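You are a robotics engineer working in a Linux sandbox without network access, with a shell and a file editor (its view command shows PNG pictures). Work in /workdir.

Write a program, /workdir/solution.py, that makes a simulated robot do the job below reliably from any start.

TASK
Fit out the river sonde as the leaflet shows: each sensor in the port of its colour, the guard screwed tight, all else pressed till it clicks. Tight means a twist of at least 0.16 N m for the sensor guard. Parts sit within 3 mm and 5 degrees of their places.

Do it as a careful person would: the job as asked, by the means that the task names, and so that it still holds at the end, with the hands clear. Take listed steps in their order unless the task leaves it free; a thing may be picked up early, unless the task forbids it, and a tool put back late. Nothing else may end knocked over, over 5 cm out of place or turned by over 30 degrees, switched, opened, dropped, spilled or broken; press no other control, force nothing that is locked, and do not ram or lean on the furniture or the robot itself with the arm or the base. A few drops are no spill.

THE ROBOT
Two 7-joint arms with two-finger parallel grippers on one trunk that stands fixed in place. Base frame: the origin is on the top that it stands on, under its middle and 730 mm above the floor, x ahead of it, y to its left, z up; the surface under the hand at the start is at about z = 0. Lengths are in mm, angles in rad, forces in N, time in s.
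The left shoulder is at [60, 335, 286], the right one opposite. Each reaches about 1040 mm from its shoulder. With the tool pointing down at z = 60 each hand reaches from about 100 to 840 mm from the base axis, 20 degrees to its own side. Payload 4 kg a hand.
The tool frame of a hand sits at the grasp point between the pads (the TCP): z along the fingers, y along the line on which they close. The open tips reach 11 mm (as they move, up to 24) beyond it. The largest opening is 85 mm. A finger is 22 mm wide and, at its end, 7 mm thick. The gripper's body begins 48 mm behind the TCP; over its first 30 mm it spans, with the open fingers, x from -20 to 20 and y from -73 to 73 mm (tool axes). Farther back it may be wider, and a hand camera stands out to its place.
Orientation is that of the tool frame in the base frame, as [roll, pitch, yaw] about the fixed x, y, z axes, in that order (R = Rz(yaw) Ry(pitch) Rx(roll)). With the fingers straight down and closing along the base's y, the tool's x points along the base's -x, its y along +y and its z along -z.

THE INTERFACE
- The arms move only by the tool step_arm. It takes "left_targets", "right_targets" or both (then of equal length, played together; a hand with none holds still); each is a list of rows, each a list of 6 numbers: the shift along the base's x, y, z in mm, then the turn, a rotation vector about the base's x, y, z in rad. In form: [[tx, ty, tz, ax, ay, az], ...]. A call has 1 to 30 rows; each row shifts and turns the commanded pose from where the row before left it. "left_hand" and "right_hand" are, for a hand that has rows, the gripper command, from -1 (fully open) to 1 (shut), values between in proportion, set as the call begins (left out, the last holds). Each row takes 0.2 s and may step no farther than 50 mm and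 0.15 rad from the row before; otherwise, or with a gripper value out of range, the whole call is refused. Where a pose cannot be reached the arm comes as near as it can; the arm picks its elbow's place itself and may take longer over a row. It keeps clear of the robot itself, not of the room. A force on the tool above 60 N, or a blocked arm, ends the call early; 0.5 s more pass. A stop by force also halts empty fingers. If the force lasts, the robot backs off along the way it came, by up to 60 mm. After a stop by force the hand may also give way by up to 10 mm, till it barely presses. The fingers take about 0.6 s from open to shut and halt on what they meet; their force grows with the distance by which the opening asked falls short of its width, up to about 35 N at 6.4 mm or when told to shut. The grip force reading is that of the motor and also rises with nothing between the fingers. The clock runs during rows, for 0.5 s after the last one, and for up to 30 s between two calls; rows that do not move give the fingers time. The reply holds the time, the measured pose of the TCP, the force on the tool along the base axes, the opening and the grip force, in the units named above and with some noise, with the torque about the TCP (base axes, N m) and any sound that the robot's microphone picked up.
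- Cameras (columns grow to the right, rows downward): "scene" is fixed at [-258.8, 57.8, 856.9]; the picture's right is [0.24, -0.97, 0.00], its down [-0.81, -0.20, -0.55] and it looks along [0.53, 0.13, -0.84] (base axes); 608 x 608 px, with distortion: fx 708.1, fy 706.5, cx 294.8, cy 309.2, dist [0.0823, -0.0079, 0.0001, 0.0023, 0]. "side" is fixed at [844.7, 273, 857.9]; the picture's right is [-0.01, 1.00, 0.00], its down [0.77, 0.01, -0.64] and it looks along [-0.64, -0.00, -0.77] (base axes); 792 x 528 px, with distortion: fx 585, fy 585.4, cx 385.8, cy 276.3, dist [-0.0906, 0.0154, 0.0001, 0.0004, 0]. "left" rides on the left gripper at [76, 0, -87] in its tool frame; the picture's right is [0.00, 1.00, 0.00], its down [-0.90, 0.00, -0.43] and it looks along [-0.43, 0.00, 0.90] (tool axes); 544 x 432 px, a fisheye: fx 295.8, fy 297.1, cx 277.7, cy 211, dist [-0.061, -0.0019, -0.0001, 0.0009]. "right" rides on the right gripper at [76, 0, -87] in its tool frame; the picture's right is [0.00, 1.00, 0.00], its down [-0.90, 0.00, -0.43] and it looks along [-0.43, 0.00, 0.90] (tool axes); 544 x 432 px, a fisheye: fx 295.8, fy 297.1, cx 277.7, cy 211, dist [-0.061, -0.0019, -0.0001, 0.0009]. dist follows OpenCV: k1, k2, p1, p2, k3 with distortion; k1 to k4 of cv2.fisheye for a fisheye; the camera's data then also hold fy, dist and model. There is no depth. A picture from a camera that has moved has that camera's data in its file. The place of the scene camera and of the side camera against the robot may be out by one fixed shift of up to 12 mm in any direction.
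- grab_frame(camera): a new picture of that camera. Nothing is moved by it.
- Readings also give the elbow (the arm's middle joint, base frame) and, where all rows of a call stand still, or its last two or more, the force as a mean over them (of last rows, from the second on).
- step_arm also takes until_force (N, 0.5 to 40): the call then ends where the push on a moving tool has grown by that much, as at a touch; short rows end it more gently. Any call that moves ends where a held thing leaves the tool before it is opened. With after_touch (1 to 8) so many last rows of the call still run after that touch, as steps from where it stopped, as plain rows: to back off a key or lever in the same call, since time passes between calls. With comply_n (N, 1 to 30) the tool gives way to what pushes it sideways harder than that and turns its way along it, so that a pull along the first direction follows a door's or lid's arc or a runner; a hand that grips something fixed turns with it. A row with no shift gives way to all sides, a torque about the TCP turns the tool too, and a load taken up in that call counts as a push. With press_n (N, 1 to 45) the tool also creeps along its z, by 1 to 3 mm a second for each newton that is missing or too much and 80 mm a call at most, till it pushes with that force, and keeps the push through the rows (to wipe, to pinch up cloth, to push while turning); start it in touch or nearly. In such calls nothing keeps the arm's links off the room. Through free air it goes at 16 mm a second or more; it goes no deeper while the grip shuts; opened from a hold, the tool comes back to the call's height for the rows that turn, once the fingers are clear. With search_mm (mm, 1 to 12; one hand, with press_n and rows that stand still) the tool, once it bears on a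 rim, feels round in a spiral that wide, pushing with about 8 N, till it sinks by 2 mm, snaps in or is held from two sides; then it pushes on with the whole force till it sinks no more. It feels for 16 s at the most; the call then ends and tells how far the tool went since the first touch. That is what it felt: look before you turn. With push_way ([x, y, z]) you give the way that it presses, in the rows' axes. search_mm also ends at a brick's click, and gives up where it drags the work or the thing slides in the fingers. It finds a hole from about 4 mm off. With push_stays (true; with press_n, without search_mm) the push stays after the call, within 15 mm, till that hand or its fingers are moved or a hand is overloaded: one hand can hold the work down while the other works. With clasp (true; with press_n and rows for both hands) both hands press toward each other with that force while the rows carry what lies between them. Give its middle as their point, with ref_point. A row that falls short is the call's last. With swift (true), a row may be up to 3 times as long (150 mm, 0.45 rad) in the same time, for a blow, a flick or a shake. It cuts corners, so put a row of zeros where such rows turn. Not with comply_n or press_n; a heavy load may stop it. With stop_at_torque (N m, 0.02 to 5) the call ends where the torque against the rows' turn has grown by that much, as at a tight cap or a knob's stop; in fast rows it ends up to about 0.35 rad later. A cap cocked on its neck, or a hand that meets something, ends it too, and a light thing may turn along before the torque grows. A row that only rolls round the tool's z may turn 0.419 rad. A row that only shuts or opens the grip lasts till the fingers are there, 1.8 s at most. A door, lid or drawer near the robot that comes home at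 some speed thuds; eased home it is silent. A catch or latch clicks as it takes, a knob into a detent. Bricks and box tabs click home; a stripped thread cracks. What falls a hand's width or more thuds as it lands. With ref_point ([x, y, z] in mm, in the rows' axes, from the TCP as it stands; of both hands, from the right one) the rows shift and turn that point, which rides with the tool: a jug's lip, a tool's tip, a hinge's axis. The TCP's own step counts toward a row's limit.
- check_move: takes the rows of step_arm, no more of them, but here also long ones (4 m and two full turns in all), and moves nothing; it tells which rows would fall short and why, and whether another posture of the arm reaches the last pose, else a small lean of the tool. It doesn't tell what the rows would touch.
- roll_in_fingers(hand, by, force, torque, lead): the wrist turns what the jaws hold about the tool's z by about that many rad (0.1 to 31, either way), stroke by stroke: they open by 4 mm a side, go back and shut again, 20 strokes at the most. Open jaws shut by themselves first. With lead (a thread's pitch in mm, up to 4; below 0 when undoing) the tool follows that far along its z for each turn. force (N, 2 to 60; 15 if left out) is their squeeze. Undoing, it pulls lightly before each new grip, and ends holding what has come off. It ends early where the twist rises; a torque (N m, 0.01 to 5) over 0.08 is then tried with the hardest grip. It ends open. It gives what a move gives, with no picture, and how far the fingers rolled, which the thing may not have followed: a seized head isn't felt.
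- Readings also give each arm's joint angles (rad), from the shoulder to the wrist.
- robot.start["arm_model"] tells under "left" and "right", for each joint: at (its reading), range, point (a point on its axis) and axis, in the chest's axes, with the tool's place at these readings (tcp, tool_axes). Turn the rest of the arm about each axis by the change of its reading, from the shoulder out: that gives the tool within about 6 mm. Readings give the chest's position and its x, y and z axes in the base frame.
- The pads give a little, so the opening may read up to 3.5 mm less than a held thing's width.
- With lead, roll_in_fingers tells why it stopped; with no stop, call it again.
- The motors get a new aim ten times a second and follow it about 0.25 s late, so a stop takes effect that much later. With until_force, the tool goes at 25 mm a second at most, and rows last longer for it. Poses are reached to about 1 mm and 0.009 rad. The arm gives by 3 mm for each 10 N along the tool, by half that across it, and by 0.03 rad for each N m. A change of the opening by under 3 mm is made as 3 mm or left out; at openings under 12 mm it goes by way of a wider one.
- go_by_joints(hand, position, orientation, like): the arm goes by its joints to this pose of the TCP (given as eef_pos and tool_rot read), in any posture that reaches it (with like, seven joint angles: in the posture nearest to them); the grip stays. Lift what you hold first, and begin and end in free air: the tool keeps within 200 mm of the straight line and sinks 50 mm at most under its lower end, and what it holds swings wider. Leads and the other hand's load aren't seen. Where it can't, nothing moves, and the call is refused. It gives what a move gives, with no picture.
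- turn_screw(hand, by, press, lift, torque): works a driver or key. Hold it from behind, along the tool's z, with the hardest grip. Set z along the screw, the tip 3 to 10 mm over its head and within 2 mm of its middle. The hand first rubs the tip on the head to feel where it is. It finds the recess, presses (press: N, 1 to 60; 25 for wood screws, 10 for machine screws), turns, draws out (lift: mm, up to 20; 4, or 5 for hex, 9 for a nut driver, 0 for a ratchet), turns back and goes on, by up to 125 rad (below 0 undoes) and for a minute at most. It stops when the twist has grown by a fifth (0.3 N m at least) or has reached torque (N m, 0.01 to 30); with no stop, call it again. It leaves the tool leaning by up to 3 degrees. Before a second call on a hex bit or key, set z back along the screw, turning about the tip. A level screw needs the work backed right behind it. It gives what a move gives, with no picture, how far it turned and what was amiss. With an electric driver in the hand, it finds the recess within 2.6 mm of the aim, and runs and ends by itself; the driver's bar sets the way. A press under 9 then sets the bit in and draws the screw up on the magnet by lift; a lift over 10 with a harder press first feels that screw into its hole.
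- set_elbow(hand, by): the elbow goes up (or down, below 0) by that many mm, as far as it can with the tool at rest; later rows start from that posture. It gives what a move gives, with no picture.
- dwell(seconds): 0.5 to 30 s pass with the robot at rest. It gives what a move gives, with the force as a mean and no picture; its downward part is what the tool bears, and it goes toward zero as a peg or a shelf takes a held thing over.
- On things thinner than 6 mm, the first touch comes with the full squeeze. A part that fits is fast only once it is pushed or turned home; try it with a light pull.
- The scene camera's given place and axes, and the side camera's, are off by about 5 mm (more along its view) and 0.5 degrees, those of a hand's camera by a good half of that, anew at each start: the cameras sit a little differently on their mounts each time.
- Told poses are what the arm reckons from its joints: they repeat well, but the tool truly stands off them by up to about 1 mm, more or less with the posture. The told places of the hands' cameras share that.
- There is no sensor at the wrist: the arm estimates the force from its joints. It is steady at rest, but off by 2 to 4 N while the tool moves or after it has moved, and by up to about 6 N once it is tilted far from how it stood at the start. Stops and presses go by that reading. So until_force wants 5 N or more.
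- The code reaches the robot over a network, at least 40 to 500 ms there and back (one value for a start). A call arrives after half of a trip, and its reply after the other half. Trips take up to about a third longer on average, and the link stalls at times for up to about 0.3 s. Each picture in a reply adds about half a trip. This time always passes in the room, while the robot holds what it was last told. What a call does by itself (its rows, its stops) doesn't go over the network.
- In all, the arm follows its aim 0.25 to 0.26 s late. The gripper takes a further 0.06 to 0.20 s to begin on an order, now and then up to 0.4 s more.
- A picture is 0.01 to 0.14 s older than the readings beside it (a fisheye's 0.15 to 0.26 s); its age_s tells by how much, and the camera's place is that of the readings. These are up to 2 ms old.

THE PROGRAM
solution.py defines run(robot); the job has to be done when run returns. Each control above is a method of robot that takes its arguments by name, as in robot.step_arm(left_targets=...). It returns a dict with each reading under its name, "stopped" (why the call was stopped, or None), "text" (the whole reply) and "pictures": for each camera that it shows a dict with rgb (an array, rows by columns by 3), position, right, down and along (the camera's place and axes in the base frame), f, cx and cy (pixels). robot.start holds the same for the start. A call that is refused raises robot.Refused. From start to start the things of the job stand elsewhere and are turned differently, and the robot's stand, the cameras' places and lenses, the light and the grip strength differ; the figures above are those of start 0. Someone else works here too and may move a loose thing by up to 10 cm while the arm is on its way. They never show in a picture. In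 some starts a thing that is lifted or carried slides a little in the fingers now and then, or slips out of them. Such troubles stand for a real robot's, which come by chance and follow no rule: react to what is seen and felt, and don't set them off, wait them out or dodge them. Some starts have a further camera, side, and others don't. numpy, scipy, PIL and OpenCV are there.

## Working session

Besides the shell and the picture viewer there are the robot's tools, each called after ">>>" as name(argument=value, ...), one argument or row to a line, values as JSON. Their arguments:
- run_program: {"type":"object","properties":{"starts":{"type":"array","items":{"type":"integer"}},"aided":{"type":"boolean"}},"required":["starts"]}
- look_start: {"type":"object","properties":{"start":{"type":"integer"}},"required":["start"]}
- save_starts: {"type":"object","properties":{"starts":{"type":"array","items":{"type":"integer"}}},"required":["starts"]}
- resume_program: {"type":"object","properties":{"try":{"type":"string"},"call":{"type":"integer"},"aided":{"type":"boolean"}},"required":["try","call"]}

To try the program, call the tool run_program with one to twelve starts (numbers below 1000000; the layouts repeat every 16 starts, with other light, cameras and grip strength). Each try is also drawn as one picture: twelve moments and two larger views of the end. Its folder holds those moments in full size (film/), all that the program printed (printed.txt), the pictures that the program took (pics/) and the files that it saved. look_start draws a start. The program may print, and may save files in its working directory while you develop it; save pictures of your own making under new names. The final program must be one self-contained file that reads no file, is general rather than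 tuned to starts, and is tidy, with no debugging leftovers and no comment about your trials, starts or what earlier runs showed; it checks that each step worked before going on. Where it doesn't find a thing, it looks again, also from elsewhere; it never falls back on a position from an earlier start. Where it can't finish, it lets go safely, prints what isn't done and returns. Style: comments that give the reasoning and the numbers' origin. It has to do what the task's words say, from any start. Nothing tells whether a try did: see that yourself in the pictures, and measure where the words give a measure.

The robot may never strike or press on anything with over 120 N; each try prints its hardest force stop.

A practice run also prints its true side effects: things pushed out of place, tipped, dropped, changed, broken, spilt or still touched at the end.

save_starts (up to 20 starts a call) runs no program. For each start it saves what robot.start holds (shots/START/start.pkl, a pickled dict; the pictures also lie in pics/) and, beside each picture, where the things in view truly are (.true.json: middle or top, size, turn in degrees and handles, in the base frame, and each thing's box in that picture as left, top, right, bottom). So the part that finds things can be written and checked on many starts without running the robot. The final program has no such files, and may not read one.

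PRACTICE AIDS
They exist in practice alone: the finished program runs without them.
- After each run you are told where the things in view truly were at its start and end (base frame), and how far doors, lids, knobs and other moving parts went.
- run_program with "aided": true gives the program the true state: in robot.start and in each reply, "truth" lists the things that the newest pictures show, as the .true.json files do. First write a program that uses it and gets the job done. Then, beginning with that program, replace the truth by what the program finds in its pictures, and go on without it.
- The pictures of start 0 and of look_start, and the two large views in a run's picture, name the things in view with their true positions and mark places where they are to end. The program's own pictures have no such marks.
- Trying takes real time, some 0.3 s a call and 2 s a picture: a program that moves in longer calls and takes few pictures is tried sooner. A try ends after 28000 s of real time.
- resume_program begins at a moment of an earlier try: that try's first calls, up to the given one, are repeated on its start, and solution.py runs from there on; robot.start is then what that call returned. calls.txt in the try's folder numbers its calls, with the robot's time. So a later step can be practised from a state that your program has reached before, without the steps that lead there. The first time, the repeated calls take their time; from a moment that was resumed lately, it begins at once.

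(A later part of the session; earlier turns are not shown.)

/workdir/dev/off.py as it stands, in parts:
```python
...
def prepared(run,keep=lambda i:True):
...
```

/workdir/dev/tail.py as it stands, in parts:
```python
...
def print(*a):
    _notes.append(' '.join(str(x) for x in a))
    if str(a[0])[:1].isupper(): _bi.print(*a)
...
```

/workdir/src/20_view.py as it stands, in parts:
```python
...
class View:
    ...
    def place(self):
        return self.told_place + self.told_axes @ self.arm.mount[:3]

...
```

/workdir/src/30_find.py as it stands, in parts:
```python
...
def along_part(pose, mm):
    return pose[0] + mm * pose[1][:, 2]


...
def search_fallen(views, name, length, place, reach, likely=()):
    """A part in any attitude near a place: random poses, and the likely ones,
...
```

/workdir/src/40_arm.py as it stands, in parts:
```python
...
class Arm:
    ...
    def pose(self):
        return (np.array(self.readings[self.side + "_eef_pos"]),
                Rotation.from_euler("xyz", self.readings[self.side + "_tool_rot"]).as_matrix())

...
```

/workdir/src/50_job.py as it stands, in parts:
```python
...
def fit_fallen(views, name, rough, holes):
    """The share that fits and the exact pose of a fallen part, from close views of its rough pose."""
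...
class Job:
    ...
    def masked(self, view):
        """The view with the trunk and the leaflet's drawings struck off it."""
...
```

```bash
cd /workdir/dev; export OMP_NUM_THREADS=1; sed -n 1,315p ../src/30_find.py
```

```text
# --------------------------------------------------------------------------
# Finding things. A part's pose is (base, axes): the base is the middle of the
# end that goes on first, z runs from there along the part, and the wiper's x
# is the way its brush points. A search gives a score, 1 at the very best, and
# a rough pose; a fit makes that exact.
# --------------------------------------------------------------------------
# The ports as the leaflet shows them from above, by their bearing from the way the brush points.
PORT_BEARINGS = {"red": 45 * DEG, "blue": 135 * DEG, "green": -135 * DEG, "yellow": -45 * DEG}
ORIGIN = np.zeros(3)


def port(sonde, name):
    middle, angle = sonde
    return middle + (PORT_R * level(angle + PORT_BEARINGS[name]) if name in COLOURS else 0)


def pointing(axis):
    """The axes of a part whose top is that way; its y is level."""
    return spin(UP * bearing(axis)) @ spin([0, np.arccos(np.clip(axis[2], -1, 1)), 0])


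def upright(pose):
    return bool(pose[1][2, 2] > 0.8)


def along_part(pose, mm):
    return pose[0] + mm * pose[1][:, 2]


def end_for_end(pose, length):
    return along_part(pose, length), pose[1] @ np.diag([1.0, -1, -1])


def slot(holder, k):
    """The holder has four holes for sensors and then a narrower one for the wiper."""
    middle, angle = holder
    return at_height(middle + (k - 2) * HOLDER_PITCH * level(angle), HOLDER_FLOOR)


def search_leaflet(area, facing_angle):
    """By its outline: paper within, none before its lower edge or past its slanted sides."""
    def paper(z):
        return np.clip(area.layer(cream, z), -0.1, 0.45)

    along, half = np.arange(-200, 201, 4), LEAFLET_W / 2
    stencils = [(paper(2.0), (patch([4, 8], along), 1.2), (patch([-6, -10], along), -1.2))]
    for z in (20.0, 60.0, 100.0, 140.0):
        stencils.append((paper(z), (patch([LEAFLET_LEAN * z], [6 - half, half - 6]), 0.25),
                         (patch([LEAFLET_LEAN * z], [-10 - half, half + 10]), -0.25)))
    score, foot, angle = area.match(stencils, facing_angle + np.arange(-44, 45, 2) * DEG, blur=3)
    return score, (foot, level(angle))


def search_sonde(area):
    stencils = [(area.layer(coloured(c), RING_Z), (port((ORIGIN, 0.0), c) + ring(RING_R - 2), 0.25)) for c in COLOURS]
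    score, middle, angle = area.match(stencils, np.arange(-180, 180, 10) * DEG)
    return score, (middle + RING_Z * UP, angle)


def sleeve_layer(area, colour, z=HOLDER_FLOOR):
    return np.mean([area.layer(coloured(colour), z + s) for s in (40.0, 54.0, 68.0)], axis=0)


def search_holder(area, filled):
    """By its five holes. A sensor shows a sleeve from the side and a black cap from
    above, the wiper a cream head, and an empty hole is a black dot."""
    sleeves = np.max([sleeve_layer(area, colour) for colour in COLOURS], axis=0)
    caps, holes = area.layer(dark, HOLDER_FLOOR + SENSOR_LEN), area.layer(dark, HOLDER_Z)
    head = np.clip(area.layer(cream, HOLDER_FLOOR + WIPER_LEN), -0.2, 0.6)
    stencils = []
    for layer, slots, within, around in ((sleeves, [k for k in range(4) if filled[k]], 0.2, -0.1),
                                         (caps, [k for k in range(4) if filled[k]], 0.12, -0.12),
                                         (head, [4] if filled[4] else [], 0.2, -0.2),
                                         (holes, [k for k in range(5) if not filled[k]], 0.2, -0.2)):
        centres = [at_height(slot((ORIGIN, 0.0), k), 0) for k in slots]
        if centres:
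            stencils.append((layer, *[(c + ring(2.5), within) for c in centres],
                             *[(c + ring(12), around) for c in centres]))
    score, middle, angle = area.match(stencils, np.arange(-180, 180, 4) * DEG)
    return score, (middle, angle)


def sort_sensors(area, holder):
    """Which colour stands in which of the holder's holes."""
    near = [np.linalg.norm((area.points - slot(holder, k))[..., :2], axis=-1) < 8 for k in range(4)]
    votes = {colour: [layer[cells].mean() for cells in near]
             for colour in COLOURS for layer in [sleeve_layer(area, colour)]}
    return list(max(itertools.permutations(COLOURS), key=lambda order: sum(votes[c][k] for k, c in enumerate(order))))


def search_sensor(area, colour, z):
    """Upright, with its base at this height."""
    sleeve, cap = sleeve_layer(area, colour, z), area.layer(dark, z + SENSOR_LEN)
    score, place, _ = area.match([(sleeve, (ring(4), 0.7)), (cap, (ring(4), 0.3), (ring(9), -0.3))], blur=1)
    return score, (place + z * UP, np.eye(3))


def search_wiper(area, z):
    """Upright: a cream disc with a cream arm, and grey beside them."""
    hub, brush = (np.clip(area.layer(cream, z + s), -0.2, 0.7) for s in (WIPER_LEN, BRUSH_TOP))
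    stencils = [(hub, (ring(4.5), 0.7), (ring(10), -0.7)),
                (brush, (patch(range(10, 21), [-1, 1]), 0.5), (patch(range(10, 21), [-6, 6]), -0.5))]
    score, place, angle = area.match(stencils, np.arange(-180, 180, 6) * DEG, blur=1)
    axes = spin(UP * angle) @ spin([0, WIPER_SAG * (z < HOLDER_Z), 0])
    return score, (place + (z + WIPER_LEN) * UP - WIPER_LEN * axes[:, 2], axes)


def search_guard(area):
    """Lying on the bench: a black oblong with light all round. Its ends are told apart later."""
    along, aside = np.arange(-56, 57, 4), np.arange(-24, 25, 4)
    stencil = (area.layer(dark, GUARD_R), (patch(along, aside), 1), (patch(along, [-39, -35, 35, 39]), -0.8),
               (patch([-80, -74, 74, 80], aside), -0.4))
    score, middle, angle = area.match([stencil], np.arange(0, 180, 6) * DEG)
    return score, (middle + GUARD_R * UP - GUARD_LEN / 2 * level(angle), pointing(level(angle)))


def search_sinker(area):
    """Upright on the bench: edges square to the radius, all round its face."""
    ways, rim = area.layer(grain, SINKER_H), ring(SINKER_FACE_R, 72)
    double = level(2 * bearing(rim.T))
    score, middle, _ = area.match([(ways[..., k].copy(), (rim, double[:, k])) for k in (0, 1)], blur=1.5)
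    return score, (middle, np.eye(3))


def marks_of(name):
    """What a part shows however it lies, as pairs of points: (weight, feature, within, without), the feature
    being 1 within, and 0 without if that is given. Its z runs along it, its y away from the eye."""
    def sides(within, without, low, high):
        zs = np.linspace(low, high, 2 + (high - low) // 16)
        return [np.array([(side * x, 0.0, z) for side in (1, -1) for z in zs]) for x in (within, without)]

    def ends(radius, *pairs):
        return np.array(pairs, float).T[..., None] * UP - [0, radius, 0]

    def hub(rgb):
        return (np.log(rgb.min(-1) + 0.05) + 3 * np.clip(rgb[..., 0] - rgb[..., 2], -0.1, 0.1)) / 0.3

    def steel(rgb):
        return -np.log(light(rgb) + 0.05) / 0.12      # round steel has dark flanks under any light

    def patterned(rgb):
        return np.maximum(np.linalg.norm(grain(rgb), axis=-1), dark(rgb))

    if name in COLOURS:
        tint = coloured(name)
        return [(0.55, tint, *sides(2, 11, 33, 71)), (0.25, tint, *ends(5, (33, 24), (71, 79))),
                (0.2, dark, *ends(5, (78, 21)))]
    if name == "wiper":
        return [(0.2, hub, *sides(3, 12, 96, 98)), (0.2, hub, *ends(5, (97, 110), (92, 78))),
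                (0.3, steel, *sides(3, 7.5, 14, 72)), (0.3, steel, *sides(3, 0, 14, 72))]
    if name == "guard":
        return [(0.7, dark, *sides(24, 36, 6, 116)), (0.3, dark, *ends(0, (10, -20), (112, 142)))]
    # The rim of whichever face is up, with the pairs along the edge, and a plain face within it.
    rim, radial = circle(SINKER_H * UP, UP, (SINKER_FACE_R + SPIGOT_FACE_R) / 2, 20)
    face = rim - np.tile([[8], [16]], (10, 1)) * radial
    return [(1.0, grain, rim, rim + np.cross(UP, radial)), (-0.7, patterned, face)]


def search_fallen(views, name, length, place, reach, likely=()):
    """A part in any attitude near a place: random poses, and the likely ones,
    are bred toward its marks. They are handled as rows of middle and axis."""
    marks, random, n = marks_of(name), np.random.default_rng(0), 40000 if reach < 50 else 200000
    pictures = [{feature: feature(view.rgb) for feature in {mark[1] for mark in marks}} for view in views]

    def scores(poses, blur):
        total, axis = 0, unit(poses[:, 3:])
        for view, picture in zip(views, pictures):
            aside = unit(np.cross(axis, poses[:, :3] - view.place))
            axes = np.stack([aside, np.cross(aside, axis), axis], 1)
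            pixels_per_mm = view.f[0] / np.linalg.norm(view.place - place)
            for weight, feature, *pair in marks:
                blurred = cv2.GaussianBlur(picture[feature], (0, 0), blur * pixels_per_mm)
                pixels = [view.pixels(poses[:, None, :3] + (points - length / 2 * UP) @ axes) for points in pair]
                value, clear = view.at(pixels[0], blurred)
                if feature is grain:
                    du, dv = np.moveaxis(unit(pixels[1] - pixels[0]), -1, 0)
                    value = value[..., 0] * (dv * dv - du * du) - value[..., 1] * 2 * du * dv
                elif len(pair) > 1:
                    value = value - view.at(pixels[1], blurred)[0]
                total = total + weight * (np.clip(value, -1, 1) * clear).mean(1) / len(views)
        # Nothing is under the bench, and seen edge-on any straight edge would pass for the sinker.
        total += np.minimum(poses[:, 2] - length / 2 * np.abs(axis[:, 2]), 0) / 20
        return total - (name == "sinker") * (axis[:, 2] < 0.8)

    # Most things come to rest flat and low, but some lean or land on others.
    flat = np.array([0.15, 0.15, 0]) if name == "sinker" else np.array([1, 1, 0.2])
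    axis = unit(random.normal(size=(n, 3)) * np.where(random.random((n, 1)) < 0.8, flat, 1) + UP * (name == "sinker"))
    low = length / 2 * np.abs(axis[:, 2]) + (GUARD_R if name == "guard" else 0)
    rise = random.exponential(np.where(random.random(n) < 0.8, 10, 60))
    middle = place + random.uniform(-reach, reach, (n, 3))
    poses = np.c_[middle[:, :2], middle[:, 2] if reach < 50 else low + rise, axis]
    poses = np.vstack([poses] + [np.r_[base + length / 2 * axes[:, 2], axes[:, 2]] for base, axes in likely])
    for scatter, keep in ((5, 2000), (4, 1000), (3, 500), (2, 300), (1.4, 200), (1, 100), (0.6, 100)):
        score = np.concatenate([scores(some, scatter / 2.5) for some in np.array_split(poses, len(poses) // 20000 + 1)])
        best = poses[np.argsort(-score)[:keep]]
        steps = random.normal(0, scatter, (15, keep, 6)) / [1, 1, 1, 40, 40, 40]
        poses = np.vstack([best, *(best + steps)])
    axis = unit(best[0, 3:])
    return score.max(), (best[0, :3] - length / 2 * axis, pointing(axis))


def outlines_of(name, view, pose, guess, held):
    """The edges that a part shows to a view. Which they are goes by the guess, so it holds throughout a fit."""
    base, (front, side, axis) = pose[0], pose[1].T
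    along, stands = (view.place - guess[0]) @ guess[1][:, 2], upright(guess)

    def rod(radius):
        return view.place, base, axis, radius

    # Capped, or the bright plate's edge would outdo that of a black thing beside it.
    black = Edge(lambda rgb: -np.minimum(light(rgb), 0.85), 0.03)
    if name in COLOURS:
        free = held or not stands      # else its sleeve starts down in the holder's hole
        sleeve, low = Edge(tinted(name), 0.015), SLEEVE[0] if free else HOLDER_Z - HOLDER_FLOOR + 4
        lines = [(sleeve, flanks(*rod(SENSOR_R), low + 2, SLEEVE[1] - 2)), (sleeve, arc(*rod(SENSOR_R), SLEEVE[1], 1))]
        if not free:
            lines.append((black, arc(*rod(SENSOR_R), SENSOR_LEN, 1, 22, far=True)))
        if free or guess[1][2, 2] < np.cos(2 * DEG):      # it is faint there, but nothing else tells a lean
            lines.append((sleeve, arc(*rod(SENSOR_R), SLEEVE[0], -1)))
    elif name == "wiper" and (along < BRUSH_LOW or not stands):
        # On the bench the shaft's flanks are dark, which tells them from the edges of its highlight.
        steel, hub = Edge(lambda rgb: -light(rgb), 0.01, held or stands), Edge(cream, 0.04)
        lines = [(steel, flanks(*rod(SHAFT_R), 14, 78, 12)),
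                 (hub, arc(*rod(HUB_R), BRUSH_LOW, -1, far=along < BRUSH_LOW))]
        if not held:
            lines += [(hub, flanks(*rod(HUB_R), BRUSH_TOP + 2, WIPER_LEN - 2, 6)),
                      (hub, arc(*rod(HUB_R), WIPER_LEN, 1, far=along > WIPER_LEN))]
    elif name == "wiper":
        end = base + BRUSH_LOW * axis + BRUSH_REACH * front
        lines = [(Edge(light, 0.03, True), arc(*rod(HUB_R - 0.5), WIPER_LEN, 1, far=True)),
                 (Edge(light, 0.05), line(end - 2 * side, end + 2 * side, front))]
        for way in (side, -side):
            # Where a side of the brush's arm shows, the outline is its lower edge.
            shows = (view.place - base) @ way > BRUSH_WIDTH / 2
            corner = end + BRUSH_WIDTH / 2 * way + (0 if shows else BRUSH_TOP - BRUSH_LOW) * axis
            lines.append((Edge(light, 0.02, True), line(corner - 8 * front, corner, way, 10)))
    elif name == "guard":
        foot = [flanks(*rod(RIB_R), 3, TOP_BAND - 3, 8), arc(*rod(GUARD_R), 0, -1, 15, far=along < 0)]
        top = [flanks(*rod(RIB_R), GUARD_LEN - TOP_BAND + 3, GUARD_LEN - 3, 8),
               arc(*rod(GUARD_R), GUARD_LEN, 1, 15, far=along > GUARD_LEN)]
        # In the hand, the end away from the camera is behind the gripper.
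        lines = [(black, outline) for outline in (foot + top if not held else foot if along < GUARD_LEN / 2 else top)]
    else:
        steel = Edge(light, 0.008, True)
        height, radius = (SINKER_H, SINKER_FACE_R) if axis[2] > 0 else (0.0, SPIGOT_FACE_R)
        lines = [(steel, circle(base + height * axis, axis, radius, 48)),
                 (steel, arc(*rod(SINKER_R), SPIGOT_H, -1, 15))]
    return [(view, edge, *outline) for edge, outline in lines]


def brush_turn(view, pose):
    """How far the wiper has spun from this pose. Its shaft has edges like those of
    the brush's arm, so the arm is sought by its yellow tint, which holds in shadow."""
    def tint(ys, angle):
        points = (patch(np.arange(12, BRUSH_REACH, 0.5), ys) + BRUSH_TOP * UP) @ (pose[1] @ spin(UP * angle)).T
        rgb = view.at(view.pixels(pose[0] + points[None]))[0]
        return np.mean((light(rgb) - rgb[..., 2]) / (light(rgb) + 0.1))

    on, beside = np.linspace(-2.5, 2.5, 7), [-4.5, -3.5, 3.5, 4.5]
    return max(np.arange(-40, 41) * DEG, key=lambda angle: tint(on, angle) - tint(beside, angle))


def fit_part(name, views, pose, pivot, axes, spread, reaches, held=False):
    """Fits a pose that may shift along the given axes and turn round them at the pivot."""
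    def moved(x):
        turn = spin(axes @ x[3:])
        return pivot + axes @ x[:3] + turn @ (pose[0] - pivot), turn @ pose[1]

    def outlines(x):
        return [outline for view in views for outline in outlines_of(name, view, moved(x), pose, held)]

    x, share = fit(outlines, spread, reaches)
    return share, moved(x), x


def calibrate(arm, views, sonde):
    """Finds the camera's error on its mount together with the sonde's place, from
    the ports' rings as seen from several sides. Returns the share that fits."""
    def outlines(x):
        arm.mount, arm.sonde = x[:6], (sonde[0] + x[6:9], sonde[1] + x[9])
        return [(view, Edge(tinted(c), 0.02), *circle(port(arm.sonde, c), UP, RING_R + x[10], 16))
                for view in views for c in COLOURS]

    # The mount is said to be off by about 3 mm and 0.3 degrees; the face's height is known.
    x, share = fit(outlines, [3, 3, 4] + [0.3 * DEG] * 3 + [10, 10, 0.3, 10 * DEG, 0.3], (12, 6, 3, 2))
    outlines(x)
    return share


def cap_on_top(views, pose):
    """A sensor's pose, right way round: its sleeve looks alike both ways, but the cap is darker than the steel."""
    def lightness(pose):
        cap, axis = along_part(pose, (SLEEVE[1] + SENSOR_LEN) / 2), pose[1][:, 2]
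        total = 0
        for view in views:
            surface = cap + SENSOR_R * facing(view.place, cap, axis, SENSOR_R, np.linspace(-0.4, 0.4, 7))
            total += np.log(light(view.at(view.pixels(surface[None]))[0]) + 0.05).mean()
        return total

    return min(pose, end_for_end(pose, sum(SLEEVE)), key=lightness)


def right_way_round(views, pose):
    """The guard's pose with the longer band at its base. At 27 mm from an end the short
    band has given way to windows, while the long one still looks as it does at 20."""
    base, axis, change = pose[0], pose[1][:, 2], np.zeros(2)
    for view in views:
        surface = base + GUARD_R * facing(view.place, base, axis, GUARD_R, np.linspace(-0.8, 0.8, 49))
        for k, (end, inward) in enumerate(((0, 1), (GUARD_LEN, -1))):
            strips = (surface[:, None] + (end + inward * s[:, None]) * axis for s in (np.r_[19:23], np.r_[26:29]))
            band, between = (np.log(light(view.at(view.pixels(strip))[0]) + 0.1).mean(1) for strip in strips)
            change[k] += np.abs(gaussian_filter1d(between - band, 1.0)).mean()
    return pose if change[0] < change[1] else end_for_end(pose, GUARD_LEN)
```

```bash
cd /workdir/dev; export OMP_NUM_THREADS=1; cat > t_col.py <<'E'
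from off import *
L,V,J=prepared('039_start0',keep=lambda i:295<=i<=400)
for v in V: J.masked(v)
far=[v for v in V if v.i in(298,302,310)];close=[v for v in V if v.i in(317,321,325)]
print([v.place.round() for v in far+close])
t=time.time();score,pose=S.search_fallen(far,'guard',S.GUARD_LEN,np.array([79,242,0.]),220,[]);print(score,S.along_part(pose,61),pose[1][:,2],time.time()-t)
for tag,W in(('close',close),('one+far',close[:1]+far),('far',far),('close+far',close+far)):
    share,p=S.fit_fallen(W,'guard',pose,[]);print(tag,share,S.along_part(p,61),p[1][:,2])
E
python3 t_col.py
```

```text
[array([154.,  88., 342.]), array([-98., 176., 341.]), array([ 53., 222., 381.]), array([102., 116., 200.]), array([103., 116., 202.]), array([103., 116., 203.])]
0.73956805 [ 77.76 241.96  30.44] [ 0.97 -0.24 -0.07] 2.642662763595581
close 0.15053763440860216 [ 77.42 222.52  50.86] [-0.94  0.32 -0.14]
one+far 0.9032258064516129 [ 72.33 247.47  29.  ] [-0.97  0.25  0.  ]
far 0.9354838709677419 [ 72.54 247.54  29.  ] [-0.97  0.25  0.  ]
close+far 0.8790322580645161 [ 72.13 247.38  29.  ] [-0.97  0.25  0.  ]
```

```bash
cd /workdir; for s in 1 3 7; do echo == $s; grep -v -E 'stock|spots' runs/039_start$s/notes.txt | awk 'NR>18' | cut -c1-150 | tail -62; done
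```

```text
== 1
303 Trouble: the wiper is not where it was
317 far wiper 0.89 [386. 133.   5.]
334 near wiper 0.6 [387.5 134.8   5.6] [-0.38  0.92  0.04]
334 truth wiper [([381.0, 133.0, 4.0], 34.0, 88)]
338 sight wiper 1 0.53 [413.   91.8   3.6] [-25.6  51.2]
342 sight wiper 1 0.52 [412.4  91.3   3.6] [-25.4  51.3]
345 close wiper left 0.52 True 0.0 8.0
358 sight wiper 1 0.95 [349.8  -0.9 210.6] [0. 0.]
362 sight wiper 1 0.9 [348.9  -1.1 210.6] [ 0. -0.]
365 close wiper right 0.95 True 0.0 14.0
378 hold wiper 0.74 [0.1 0.1 1.1] [ 0.  -0.1 -2.1]
384 touch wiper 2.3 [0. 0.] False
385 push wiper 0.9 True
395 sight guard 1 1.0 [ 107.  -128.3   29. ] [48.  31.2]
399 sight guard 1 1.0 [ 106.1 -128.1   29. ] [48.  31.3]
402 close guard left 1.0 True 0.0 58.0
413 drop guard 14 45 [175.  12. 226.]
413 Trouble: dropped guard
427 far guard 0.9 [170. -40.  41.]
440 near guard 0.9 [170.3 -45.2  29. ] [-0.56 -0.83  0.  ]
440 truth guard [([170.0, -45.0, 29.0], -34.0, 90)]
446 sight guard 1 1.0 [204.2   5.4  29. ] [-32.2 -47.4]
449 close guard left 1.0 True 0.0 58.0
458 drop guard 9 38 [174.  23. 225.]
458 Trouble: dropped guard
473 far guard 0.75 [110.  -7.  30.]
487 near guard 0.35 [113.  -11.5  15.4] [-0.5  -0.86  0.01]
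487 far guard 0.62 [253.  32.  85.]
498 near guard 0.27 [276.9  34.5  76.8] [-0.54 -0.05 -0.84]
498 far guard 0.6 [108. -12.  32.]
510 near guard 0.39 [109.1  -9.4  21.7] [-0.44 -0.88 -0.16]
510 truth guard [([106.0, -9.0, 29.0], -29.0, 90)]
523 far guard 0.64 [114.  -5.  32.]
535 near guard 0.4 [109.9  -7.5  21. ] [-0.44 -0.88 -0.17]
535 far guard 0.55 [265.  39.  73.]
549 near guard 0.17 [263.4  24.9  62.9] [-0.34 -0.39 -0.86]
549 far guard 0.52 [116.  -5.  35.]
561 near guard 0.6 [108.1  -8.8  29. ] [-0.47 -0.88  0.  ]
561 truth guard [([106.0, -9.0, 29.0], -29.0, 90)]
569 sight guard 1 1.0 [136.4  43.7  29. ] [-27.6 -50.2]
572 close guard right 0.89 False 2.6 58.0
593 sight guard 1 1.0 [ 223.1 -122.7   29. ] [-57.3   0.3]
596 close guard left 1.0 True 0.0 58.0
607 hold guard 1.0 [ 0.7  0.1 -0.1] [ 0.  -0.6  0. ]
611 touch guard 0.5 [0. 0.] False
619 roll None
620 roll the twist at the wrist rose to the torque asked for
622 tight stopped in row 6 (left hand): the torque grew by the amount asked; the commanded pose is now the measured one [0.0, 0.17, 0.17]
626 guard 0.61 [270.   30.1  69. ]
630 sight sinker 1 0.9 [ 374.7 -168.6    0. ] [-0. -0.]
633 close sinker left 0.83 True 0.0 58.0
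644 Trouble: the part slipped out of the left hand
660 far sinker 0.84 [ 392. -169.   17.]
673 near sinker 0.96 [ 392.3 -168.9   12.5] [0. 0. 1.]
673 truth sinker [([393.0, -168.0, 13.0], 133.0, 0)]
677 sight sinker 1 0.94 [ 393.4 -169.5    0. ] [-0.  0.]
680 close sinker right 0.94 True 0.0 58.0
694 hold sinker 0.77 [-0.1  0.4  0.6] [-0.  -0.6 -0. ]
701 touch sinker 2.0 [0. 0.] False
702 push sinker 1.8 False
710 press sinker 0.2 True
712 The sonde is fitted out.
== 3
304 close guard left 0.79 False 0.24 58.0
324 sight guard 1 0.94 [444.8 143.   29. ] [-0.2 57.3]
327 close guard left 0.94 True 0.0 58.0
340 drop guard 26 47 [250. -32. 245.]
340 Trouble: dropped guard
354 far guard 0.62 [ 74. -37.  20.]
367 near guard 0.23 [ 85.9 -40.8  43.6] [-0.24 -0.93  0.29]
367 far guard 0.51 [ 78. -36.  22.]
379 near guard 0.31 [ 81.2 -39.3  42.3] [-0.31 -0.9   0.29]
379 far guard 0.5 [ 71. -42.  25.]
391 near guard 0.46 [ 86.9 -44.   49.8] [-0.16 -0.89  0.42]
391 truth guard [([71.0, -37.0, 29.0], -32.0, 90)]
408 far guard 0.67 [ 80. -35.  31.]
421 near guard 0.55 [ 71.7 -37.9  29. ] [0.54 0.84 0.  ]
421 far guard 0.56 [ 83. -36.  35.]
435 near guard 0.41 [ 75.  -39.1  29. ] [0.6 0.8 0. ]
435 far guard 0.54 [ 79. -39.  35.]
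449 near guard 0.65 [ 71.2 -37.1  29. ] [0.53 0.85 0.  ]
449 truth guard [([71.0, -37.0, 29.0], -32.0, 90)]
456 drag guard right [107.  -7.  81.] [181. 112.  81.] [-0.31  0.01 -0.95] [108.6  -7.   78.6]
463 sight guard 1 0.11 [96.6 39.6 29. ] [23.4 52.3]
463 Trouble: the guard is not where it was
477 far guard 0.75 [101.  13.  26.]
490 near guard 0.38 [100.1  11.2  23.1] [0.05 0.99 0.13]
490 far guard 0.6 [100.   5.  27.]
503 near guard 0.26 [103.5   8.9  13.7] [0.1 1.  0. ]
503 far guard 0.6 [103.  16.  31.]
517 near guard 0.39 [101.3   9.9  21.5] [0.03 0.99 0.15]
517 truth guard [([98.0, 9.0, 29.0], -5.0, 90)]
530 far guard 0.68 [103.  14.  23.]
542 near guard 0.48 [101.    9.6  22.4] [0.03 0.99 0.13]
542 far guard 0.55 [107.  10.  29.]
556 near guard 0.39 [99.8 11.2 21.5] [0.05 0.99 0.15]
556 far guard 0.53 [103.  18.  22.]
570 near guard 0.39 [101.3   9.8  22.1] [0.03 0.99 0.14]
570 truth guard [([98.0, 9.0, 29.0], -5.0, 90)]
584 far guard 0.35 [ 221. -170.   68.]
597 near guard 0.16 [ 222.4 -135.9   82.7] [-0.2   0.18  0.96]
597 far guard 0.31 [ 142. -355.   83.]
609 near guard 0.0 [ 132.1 -354.2   56.8] [ 0.45 -0.15  0.88]
609 far guard 0.29 [ 123. -182.  180.]
621 near guard 0.18 [ 224.1 -128.3  116.7] [ 0.07 -0.11  0.99]
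621 truth guard [([98.0, 9.0, 29.0], -5.0, 90)]
636 far guard 0.77 [106.  14.  39.]
649 near guard 0.8 [98.7  9.8 29. ] [0.09 1.   0.  ]
649 truth guard [([98.0, 9.0, 29.0], -5.0, 90)]
656 sight guard 1 0.92 [ 92.8 -51.1  29. ] [ 5.1 57.1]
659 close guard right 0.85 False 2.6 58.0
682 sight guard 1 0.9 [ 97.2 155.7  29. ] [57.3 -0. ]
685 close guard right 0.85 True 0.24 58.0
700 hold guard 1.0 [ 0.3  0.3 -0.1] [ 0.  -0.1  0. ]
709 touch guard 0.9 [0. 0.] False
716 roll None
717 roll the twist at the wrist rose to the torque asked for
719 tight stopped in row 7 (right hand): the torque grew by the amount asked; the commanded pose is now the measured one [0.14, -0.04, -0.12]
723 guard 0.56 [ 219.5 -120.    67.8]
730 sight sinker 1 0.89 [  68.9 -159.8    0. ] [-0. -0.]
733 close sinker left 0.9 True 0.0 58.0
747 hold sinker 0.79 [-0.3 -0.  -1.8] [-0.  -0.3 -0. ]
755 touch sinker 0.8 [0. 0.] False
756 push sinker -0.7 True
759 The sonde is fitted out.
== 7
352 far guard 0.37 [331.  38. 105.]
366 near guard 0.17 [327.6  73.7  74.2] [-0.15  0.31  0.94]
366 truth guard [([125.0, 394.0, 29.0], 52.0, 90)]
381 far guard 0.67 [123. 402.  23.]
393 near guard 0.36 [136.6 428.1  60. ] [-0.86 -0.04 -0.51]
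393 far guard 0.58 [131. 393.  29.]
405 near guard 0.4 [138.6 426.5  61.6] [-0.86 -0.01 -0.52]
405 far guard 0.56 [124. 399.  35.]
417 near guard 0.39 [138.5 429.4  65.4] [-0.83 -0.06 -0.56]
417 truth guard [([125.0, 394.0, 29.0], 52.0, 90)]
429 far guard 0.63 [321.  78.  56.]
442 near guard 0.18 [305.8  72.1  79.2] [-0.03 -0.2  -0.98]
442 far guard 0.49 [331.  80.  74.]
454 near guard 0.12 [324.   79.6  50.3] [ 0.47  0.15 -0.87]
454 far guard 0.47 [336.  82.  87.]
467 near guard 0.11 [325.3  63.5  86.1] [ 0.31 -0.4  -0.86]
467 truth guard [([125.0, 394.0, 29.0], 52.0, 90)]
480 far guard 0.61 [308.  83.  80.]
492 near guard 0.11 [309.1  71.4  71.9] [-0.27 -0.4  -0.88]
492 far guard 0.37 [314.  73.  89.]
503 near guard 0.17 [312.6  76.   78.5] [0.16 0.28 0.95]
503 far guard 0.34 [136. 293.  86.]
515 near guard 0.04 [170.5 327.5  82.3] [ 0.61 -0.01  0.79]
515 truth guard [([125.0, 394.0, 29.0], 52.0, 90)]
515 Trouble: the guard is nowhere to be seen
530 far guard 0.59 [322. 101.  87.]
542 near guard 0.11 [316.6 101.   70.3] [-0.14 -0.32  0.94]
542 far guard 0.56 [144. 360.  58.]
554 near guard 0.15 [153.9 415.   78.1] [ 0.81 -0.57  0.13]
554 far guard 0.47 [154. 355.  29.]
566 near guard 0.83 [124.3 394.3  29. ] [ 0.79 -0.62  0.  ]
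566 truth guard [([125.0, 394.0, 29.0], 52.0, 90)]
573 sight guard 1 0.84 [ 75.6 430.1  29. ] [ 45.2 -35.2]
576 close guard right 0.89 False 2.6 58.0
596 sight guard 1 0.23 [157.6 -79.   29. ] [57.1  4.6]
596 Trouble: the guard is not where it was
611 far guard 0.95 [261. -71.  21.]
624 near guard 0.6 [256.2 -70.3  29. ] [1.   0.01 0.  ]
624 truth guard [([257.0, -70.0, 29.0], 91.0, 90)]
629 sight guard 1 0.79 [195.6 -71.7  29. ] [57.3  0.9]
632 close guard right 0.76 True 0.0 58.0
645 drop guard 26 88 [167. -77. 197.]
645 Trouble: dropped guard
660 far guard 0.84 [  73. -104.   35.]
673 near guard 0.42 [  65.5 -105.4   29. ] [ 0.74 -0.67  0.  ]
673 far guard 0.64 [  75. -101.   44.]
686 near guard 0.65 [  65.6 -104.1   29. ] [ 0.73 -0.69  0.  ]
686 truth guard [([65.0, -103.0, 29.0], -134.0, 90)]
693 sight guard 1 0.74 [ 21.7 -61.2  29. ] [ 41.2 -39.9]
696 close guard left 0.77 True 0.3 58.0
708 hold guard 1.0 [ 1.3  0.1 -0.2] [-0.  -0.8 -0. ]
714 touch guard 0.8 [0. 0.] False
723 roll None
724 roll the twist at the wrist rose to the torque asked for
726 tight stopped in row 6 (left hand): the torque grew by the amount asked; the commanded pose is now the measured one [-0.29, 0.21, -0.08]
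730 guard 0.58 [320.1  80.1  68.6]
734 sight sinker 1 0.83 [ 379. -150.    0.] [-0.  0.]
737 close sinker left 0.89 True 0.0 58.0
750 hold sinker 0.79 [-0.3  0.1 -0.5] [-0.  -0.4 -0. ]
756 touch sinker 1.6 [0. 0.] False
757 push sinker 0.1 True
760 The sonde is fitted out.
```

```bash
cd /workdir; for r in $(ls runs | cut -c1-3 | sort -u); do n=$(cat runs/${r}_*/notes.txt 2>/dev/null | grep -c ' near '); [ $n -gt 0 ] && echo $r $n $(cat runs/${r}_*/notes.txt | grep ' near ' | awk '{print $3}' | sort | uniq -c | tr '\n' ' '); done; ls dev; cat dev/tail.py; sed -n 1,218p src/20_view.py
```

```text
022 12 2 green 1 sinker 9 yellow
023 38 10 green 7 red 21 sinker
024 317 3 green 76 red 238 wiper
025 1 1 sinker
027 6 6 red
028 5 5 red
029 2 2 red
030 1 1 red
031 77 11 green 7 sinker 59 wiper
032 1 1 guard
037 2 2 yellow
039 137 1 green 133 guard 2 sinker 1 wiper
am1.py
b_att.py
b_drag.py
base.py
build.sh
cam0.py
drop.py
e1.py
e2.py
e3.py
e4.py
e5.py
e6.py
eps.py
exp.py
fake.py
fdata.pkl
fdata.py
final.sh
fit0.py
gdata.pkl
gdata.py
k10.py
k11.py
k12.py
k2.py
k3.py
k4.py
k5.py
k6.py
k7.py
k8.py
k9.py
kin.py
kin0.py
kin1.py
kin1000.txt
lastpics.py
lay.py
layouts.pkl
leaf.png
lib0.py
lint.py
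logs.py
marg.py
mkdrop.sh
mkreplay.py
mkres.py
o.png
off.py
parts.png
replay.py
s.txt
sc0.png
sc1.png
sc2.png
sc3.png
sdata.pkl
slips.py
sub.py
summ.py
t1.py
t10.py
t11.py
t12.py
t13.py
t14.py
t15.py
t16.py
t17.py
t18.py
t19.py
t2.py
t20.py
t21.py
t22.py
t23.py
t24.py
t25.py
t26.py
t27.py
t3.py
t30.py
t31.py
t32.py
t33.py
t34.py
t35.py
t36.py
t37.py
t38.py
t39.py
t4.py
t40.py
t41.py
t42.py
t43.py
t5.py
t6.py
t7.py
t8.py
t9.py
t_col.py
tail.py
v1.py
v2.py
v3.py
v4.py
v5.py
v6.py
versions

# ---- development only: records every call, and keeps the chatter in a file ----
import pickle as _pk, traceback as _tb, builtins as _bi
_notes=[]
def print(*a):
    _notes.append(' '.join(str(x) for x in a))
    if str(a[0])[:1].isupper(): _bi.print(*a)
class _Rec:
    def __init__(s, r): s._r=r; s.start=r.start; s.Refused=r.Refused; s.log=[('start',{},r.start)]
    def __getattr__(s, n):
        f=getattr(s._r,n)
        def g(**k):
            try: rep=f(**k)
            except s._r.Refused as e:
                s.log.append((n,k,{'refused':str(e)})); raise
            s.log.append((n,k,rep)); _notes.append(len(s.log)-1); return rep
        return g
_run=run
def run(robot):
    r=_Rec(robot)
    try: _run(r)
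    except Exception: _bi.print(_tb.format_exc()[-900:])
    finally:
        _pk.dump(r.log,open('log.pkl','wb'))
        i=0
        with open('notes.txt','w') as f:
            for n in _notes:
                if isinstance(n,int): i=n
                else: f.write('%d %s\n'%(i,n))


# --------------------------------------------------------------------------
# Pictures. Only the hand cameras are used: they can be taken to wherever a
# thing is, and their errors are those of the arm that has to reach it.
# --------------------------------------------------------------------------
CAMERA = np.array([76.0, 0.0, -87.0])     # in tool axes
# Half of the open gripper's outline, with a margin, in focal lengths from the picture's middle.
GRIPPER_OUTLINE = np.array([[0, 0.52], [0.21, 0.52], [0.34, 0.46], [0.28, 0.3], [0.28, 0.1], [0.43, 0.1],
                            [0.57, 0.27], [0.74, 0.29], [1.0, 0.55], [1.0, 0.8], [0, 0.8]])
# Where the four colours lie on the colour wheel once the bench is balanced to grey.
HUES = {"red": 0 * DEG, "yellow": 45 * DEG, "green": 136 * DEG, "blue": -134 * DEG}
WHEEL = np.array([[2, -1, -1] / np.sqrt(6), [0, 1, -1] / np.sqrt(2)])


# Features: each takes pixels in units of the bench's colour.
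def light(rgb):
    return rgb.mean(-1)


def dark(rgb):
    """1 for black plastic, 0 for the bench even in shadow (over 0.7 of its usual light)."""
    return np.clip((0.72 - light(rgb)) / 0.3, 0, 1)


def cream(rgb):
    """Paper and the wiper's head are lighter and yellower than anything grey."""
    return np.log(light(rgb) + 0.05) + 3 * (rgb[..., 0] - rgb[..., 2]) / (light(rgb) + 0.15)


def grain(rgb):
    """Steel is lighter than the bench from one side and darker from another, so only the
    direction of its edges is used: the cosine and sine of twice the angle across them."""
    dy, dx = np.gradient(cv2.GaussianBlur(np.log(light(rgb) + 0.05), (0, 0), 0.8))
    return np.stack([dx * dx - dy * dy, 2 * dx * dy], -1) / (dx * dx + dy * dy + 0.012 ** 2)[..., None]


def tinted(colour):
    """Linear in the pixel, so that a blurred edge stays where it is."""
    way = level(HUES[colour])[:2] @ WHEEL
    return lambda rgb: rgb @ way


def coloured(colour):
    """1 for this colour, 0 for grey and for hues over 34 degrees away."""
    def feature(rgb):
        along, aside = (rgb @ (level(HUES[colour] + k * np.pi / 2)[:2] @ WHEEL) for k in (0, 1))
        return np.clip((along - 1.5 * np.abs(aside)) / (light(rgb) + 0.15) / 0.35, 0, 1)
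    return feature


# What makes an edge: a feature, its least fall per pixel, and whether a rise will do as well.
Edge = namedtuple("Edge", "feature least either_way", defaults=[False])


class View:
    """A hand camera's picture, and the way between places and pixels."""

    def __init__(self, picture, arm):
        # The picture's own place wanders by a millimetre against the tool's, so
        # the camera is taken to ride rigidly on the tool as that is read.
        self.arm, self.tool = arm, arm.pose
        self.told_place, self.told_axes = in_room(self.tool, arm.camera)
        self.f = np.array([picture["f"], picture["fy"]])
        self.middle = np.array([picture["cx"], picture["cy"]])
        self.dist = picture["dist"]
        rgb = np.asarray(picture["rgb"], np.float32)
        self.clear = np.zeros(rgb.shape[:2], np.uint8)
        cv2.circle(self.clear, tuple(self.middle.astype(int).tolist()), int(0.96 * self.f[0]), 1, -1)
        for side in (1, -1):
            cv2.fillPoly(self.clear, [(GRIPPER_OUTLINE * [side, 1] * self.f + self.middle).astype(np.int32)], 0)
        self.rgb = rgb / np.maximum(np.median(rgb[self.clear > 0], axis=0), 1)

    @property
    def place(self):
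        return self.told_place + self.told_axes @ self.arm.mount[:3]

    def pixels(self, points):
        q = (np.asarray(points, float) - self.place) @ (self.told_axes @ spin(self.arm.mount[3:]))
        r = np.hypot(q[..., 0], q[..., 1]) + 1e-9
        angle = np.minimum(np.arctan2(r, q[..., 2]), 1.6)
        radius = angle * np.polyval(list(self.dist[::-1]) + [1], angle ** 2)
        return q[..., :2] * (radius / r)[..., None] * self.f + self.middle

    def at(self, pixels, picture=None):
        """The colours, or a feature's values, at rows and columns of pixels, and whether each is in the clear."""
        u, v = np.moveaxis(pixels.astype(np.float32), -1, 0)
        picture = self.rgb if picture is None else picture
        return (cv2.remap(picture, u, v, cv2.INTER_LINEAR, borderMode=cv2.BORDER_REPLICATE),
                cv2.remap(self.clear, u, v, cv2.INTER_NEAREST) > 0)

    def hide(self, points):
        """Strikes the convex body with these points on its outline off the picture."""
        pixels = self.pixels(points).reshape(-1, 2)
        pixels = pixels[np.linalg.norm((pixels - self.middle) / self.f, axis=1) < 1.25]
        if len(pixels) > 2:
            cv2.fillConvexPoly(self.clear, cv2.convexHull(pixels.astype(np.int32)), 0)

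    def hide_ball(self, centre, radius):
        self.hide(circle(centre, unit(centre - self.place), radius, 12)[0])

    def edges(self, edge, points, outward, reach):
        """Searches up to `reach` pixels across an outline for the steepest fall of a
        feature: the pixels found, the ways searched and where there was an edge."""
        start = self.pixels(points)
        way = unit(self.pixels(points + 0.2 * outward) - start)
        steps = np.arange(-reach - 2, reach + 2.01, 0.25)
        line, beside = start[:, None] + steps[:, None] * way[:, None], way[:, None, ::-1] * [1, -1]
        profile = edge.feature(np.mean([self.at(line + k * beside)[0] for k in (-1, 0, 1)], axis=0))
        fall = -4 * gaussian_filter1d(profile, 3, axis=1, order=1, mode="nearest")
        fall = np.abs(fall) if edge.either_way else fall
        rows, k = np.arange(len(start)), 8 + fall[:, 8:-8].argmax(1)
        before, peak, after = fall[rows, k - 1], fall[rows, k], fall[rows, k + 1]
        shift = steps[k] + 0.25 * np.clip(0.5 * (before - after) / np.minimum(before - 2 * peak + after, -1e-9), -1, 1)
        inside = ((start > 3) & (start < np.array(self.clear.shape[::-1]) - 4)).all(1)
        return start + shift[:, None] * way, way, inside & (peak > edge.least) & (peak >= np.maximum(before, after))


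# Outlines: points, and at each a way that leads out of the region.
def circle(centre, axis, radius, n=36):
    a, b = across(axis)
    angles = np.linspace(0, 2 * np.pi, n, endpoint=False)[:, None]
    radial = np.cos(angles) * a + np.sin(angles) * b
    return centre + radius * radial, radial


def facing(eye, base, axis, radius, share):
    """Ways out from a cylinder's axis to the side that the eye sees; a share of 1 or -1 gives its edges."""
    to_eye = eye - base - ((eye - base) @ axis) * axis
    angles = np.arccos(min(radius / np.linalg.norm(to_eye), 0.99)) * np.asarray(share, float)[:, None]
    return np.cos(angles) * unit(to_eye) + np.sin(angles) * np.cross(axis, unit(to_eye))


def flanks(eye, base, axis, radius, low, high, n=14):
    radial = np.repeat(facing(eye, base, axis, radius, [-1, 1]), n, axis=0)
    return base + np.tile(np.linspace(low, high, n), 2)[:, None] * axis + radius * radial, radial


def arc(eye, base, axis, radius, height, outward, n=11, far=False):
    """The near (or far) half of a cylinder's rim; the region ends there along outward * axis."""
    radial = facing(eye, base, axis, radius, np.linspace(-0.7, 0.7, n)) * (-1 if far else 1)
    return base + height * axis + radius * radial, np.tile(outward * axis, (n, 1))


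def line(a, b, outward, n=8):
    return np.linspace(a, b, n), np.tile(outward, (n, 1))


def fit(outlines, spread, reaches):
    """Moves a model's outlines onto the edges in the pictures. outlines(x) lists
    (view, edge, points, ways out); x is expected to be zero, give or take
    `spread`. Returns x and the share of the outlines that lies on an edge."""
    spread = np.asarray(spread, float)
    x = np.zeros(len(spread))
    for reach in reaches:
        found = [view.edges(*outline, reach) for view, *outline in outlines(x)]
        pixels, ways, sharp = (np.concatenate(column) for column in zip(*found))

        def gaps(x):
            model = np.vstack([view.pixels(points) for view, _, points, _ in outlines(x)])
            return ((model - pixels) * ways).sum(1)

        def costs(x):
            # Neighbouring points share their errors, so each counts as good to a
            # pixel only, and one that has found some other edge counts for little.
            gap = gaps(x)[sharp]
            return np.r_[gap / (1 + (gap / (0.3 * reach)) ** 2) ** 0.35, x / spread]

        x = least_squares(costs, x, x_scale=spread, max_nfev=12).x
    return x, np.mean(sharp & (np.abs(gaps(x)) < 1))


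class Area:
    """A grid over the bench, on which the views vote for a thing's place."""

    def __init__(self, views, middle=(320, 60), reach=(420, 560), margin=0, cell=2.0):
        """A thing's middle is sought within `reach`; the grid goes on by `margin` for the rest of it."""
        self.views, self.cell = views, cell
        x, y = np.meshgrid(*(np.arange(-r - margin, r + margin, cell) for r in np.broadcast_to(reach, 2)))
        self.points = np.stack([x + middle[0], y + middle[1], 0 * x], -1)
        self.free = (np.abs(np.stack([x, y], -1)) <= reach).all(-1)
        self.seen = {}

    def layer(self, feature, z):
        """A feature at this height, averaged over the views. Only what truly is at that
        height coincides in all of them; a lone witness among several counts for less."""
        if z not in self.seen:
            self.seen[z] = [view.at(view.pixels(self.points + z * UP)) for view in self.views]
        total = sum((feature(rgb).T * clear.T).T for rgb, clear in self.seen[z])
        count = sum(clear.astype(np.float32) for _, clear in self.seen[z])
        return (total.T / np.maximum(count, min(len(self.views), 1.5)).T).T.astype(np.float32)

    def match(self, stencils, angles=(0.0,), blur=2.0):
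        """The score, place and angle at which the stencils gather the most.
        Each is a layer, followed by pairs of points and their weight in all."""
        best = (-np.inf, None, None)
        for angle in angles:
            score = 0
            for layer, *parts in stencils:
                points = np.vstack([points for points, _ in parts])
                weights = np.concatenate([np.ones(len(points)) * weight / len(points) for points, weight in parts])
                cells = np.round(points @ spin(UP * angle).T / self.cell).astype(int)
                half = np.abs(cells).max(0)
                kernel = np.zeros((2 * half[1] + 1, 2 * half[0] + 1), np.float32)
                np.add.at(kernel, (cells[:, 1] + half[1], cells[:, 0] + half[0]), weights)
                score = score + cv2.filter2D(layer, -1, kernel, borderType=cv2.BORDER_CONSTANT)
            score = np.where(self.free, cv2.GaussianBlur(score, (0, 0), blur / self.cell), -1)
            k = np.unravel_index(score.argmax(), score.shape)
            best = max(best, (float(score[k]), self.points[k], angle), key=lambda b: b[0])
        return best


def patch(xs, ys):
    return np.array([(x, y, 0.0) for x in xs for y in ys])


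def ring(radius, n=12):
    return circle(np.zeros(3), UP, radius, n)[0]
```

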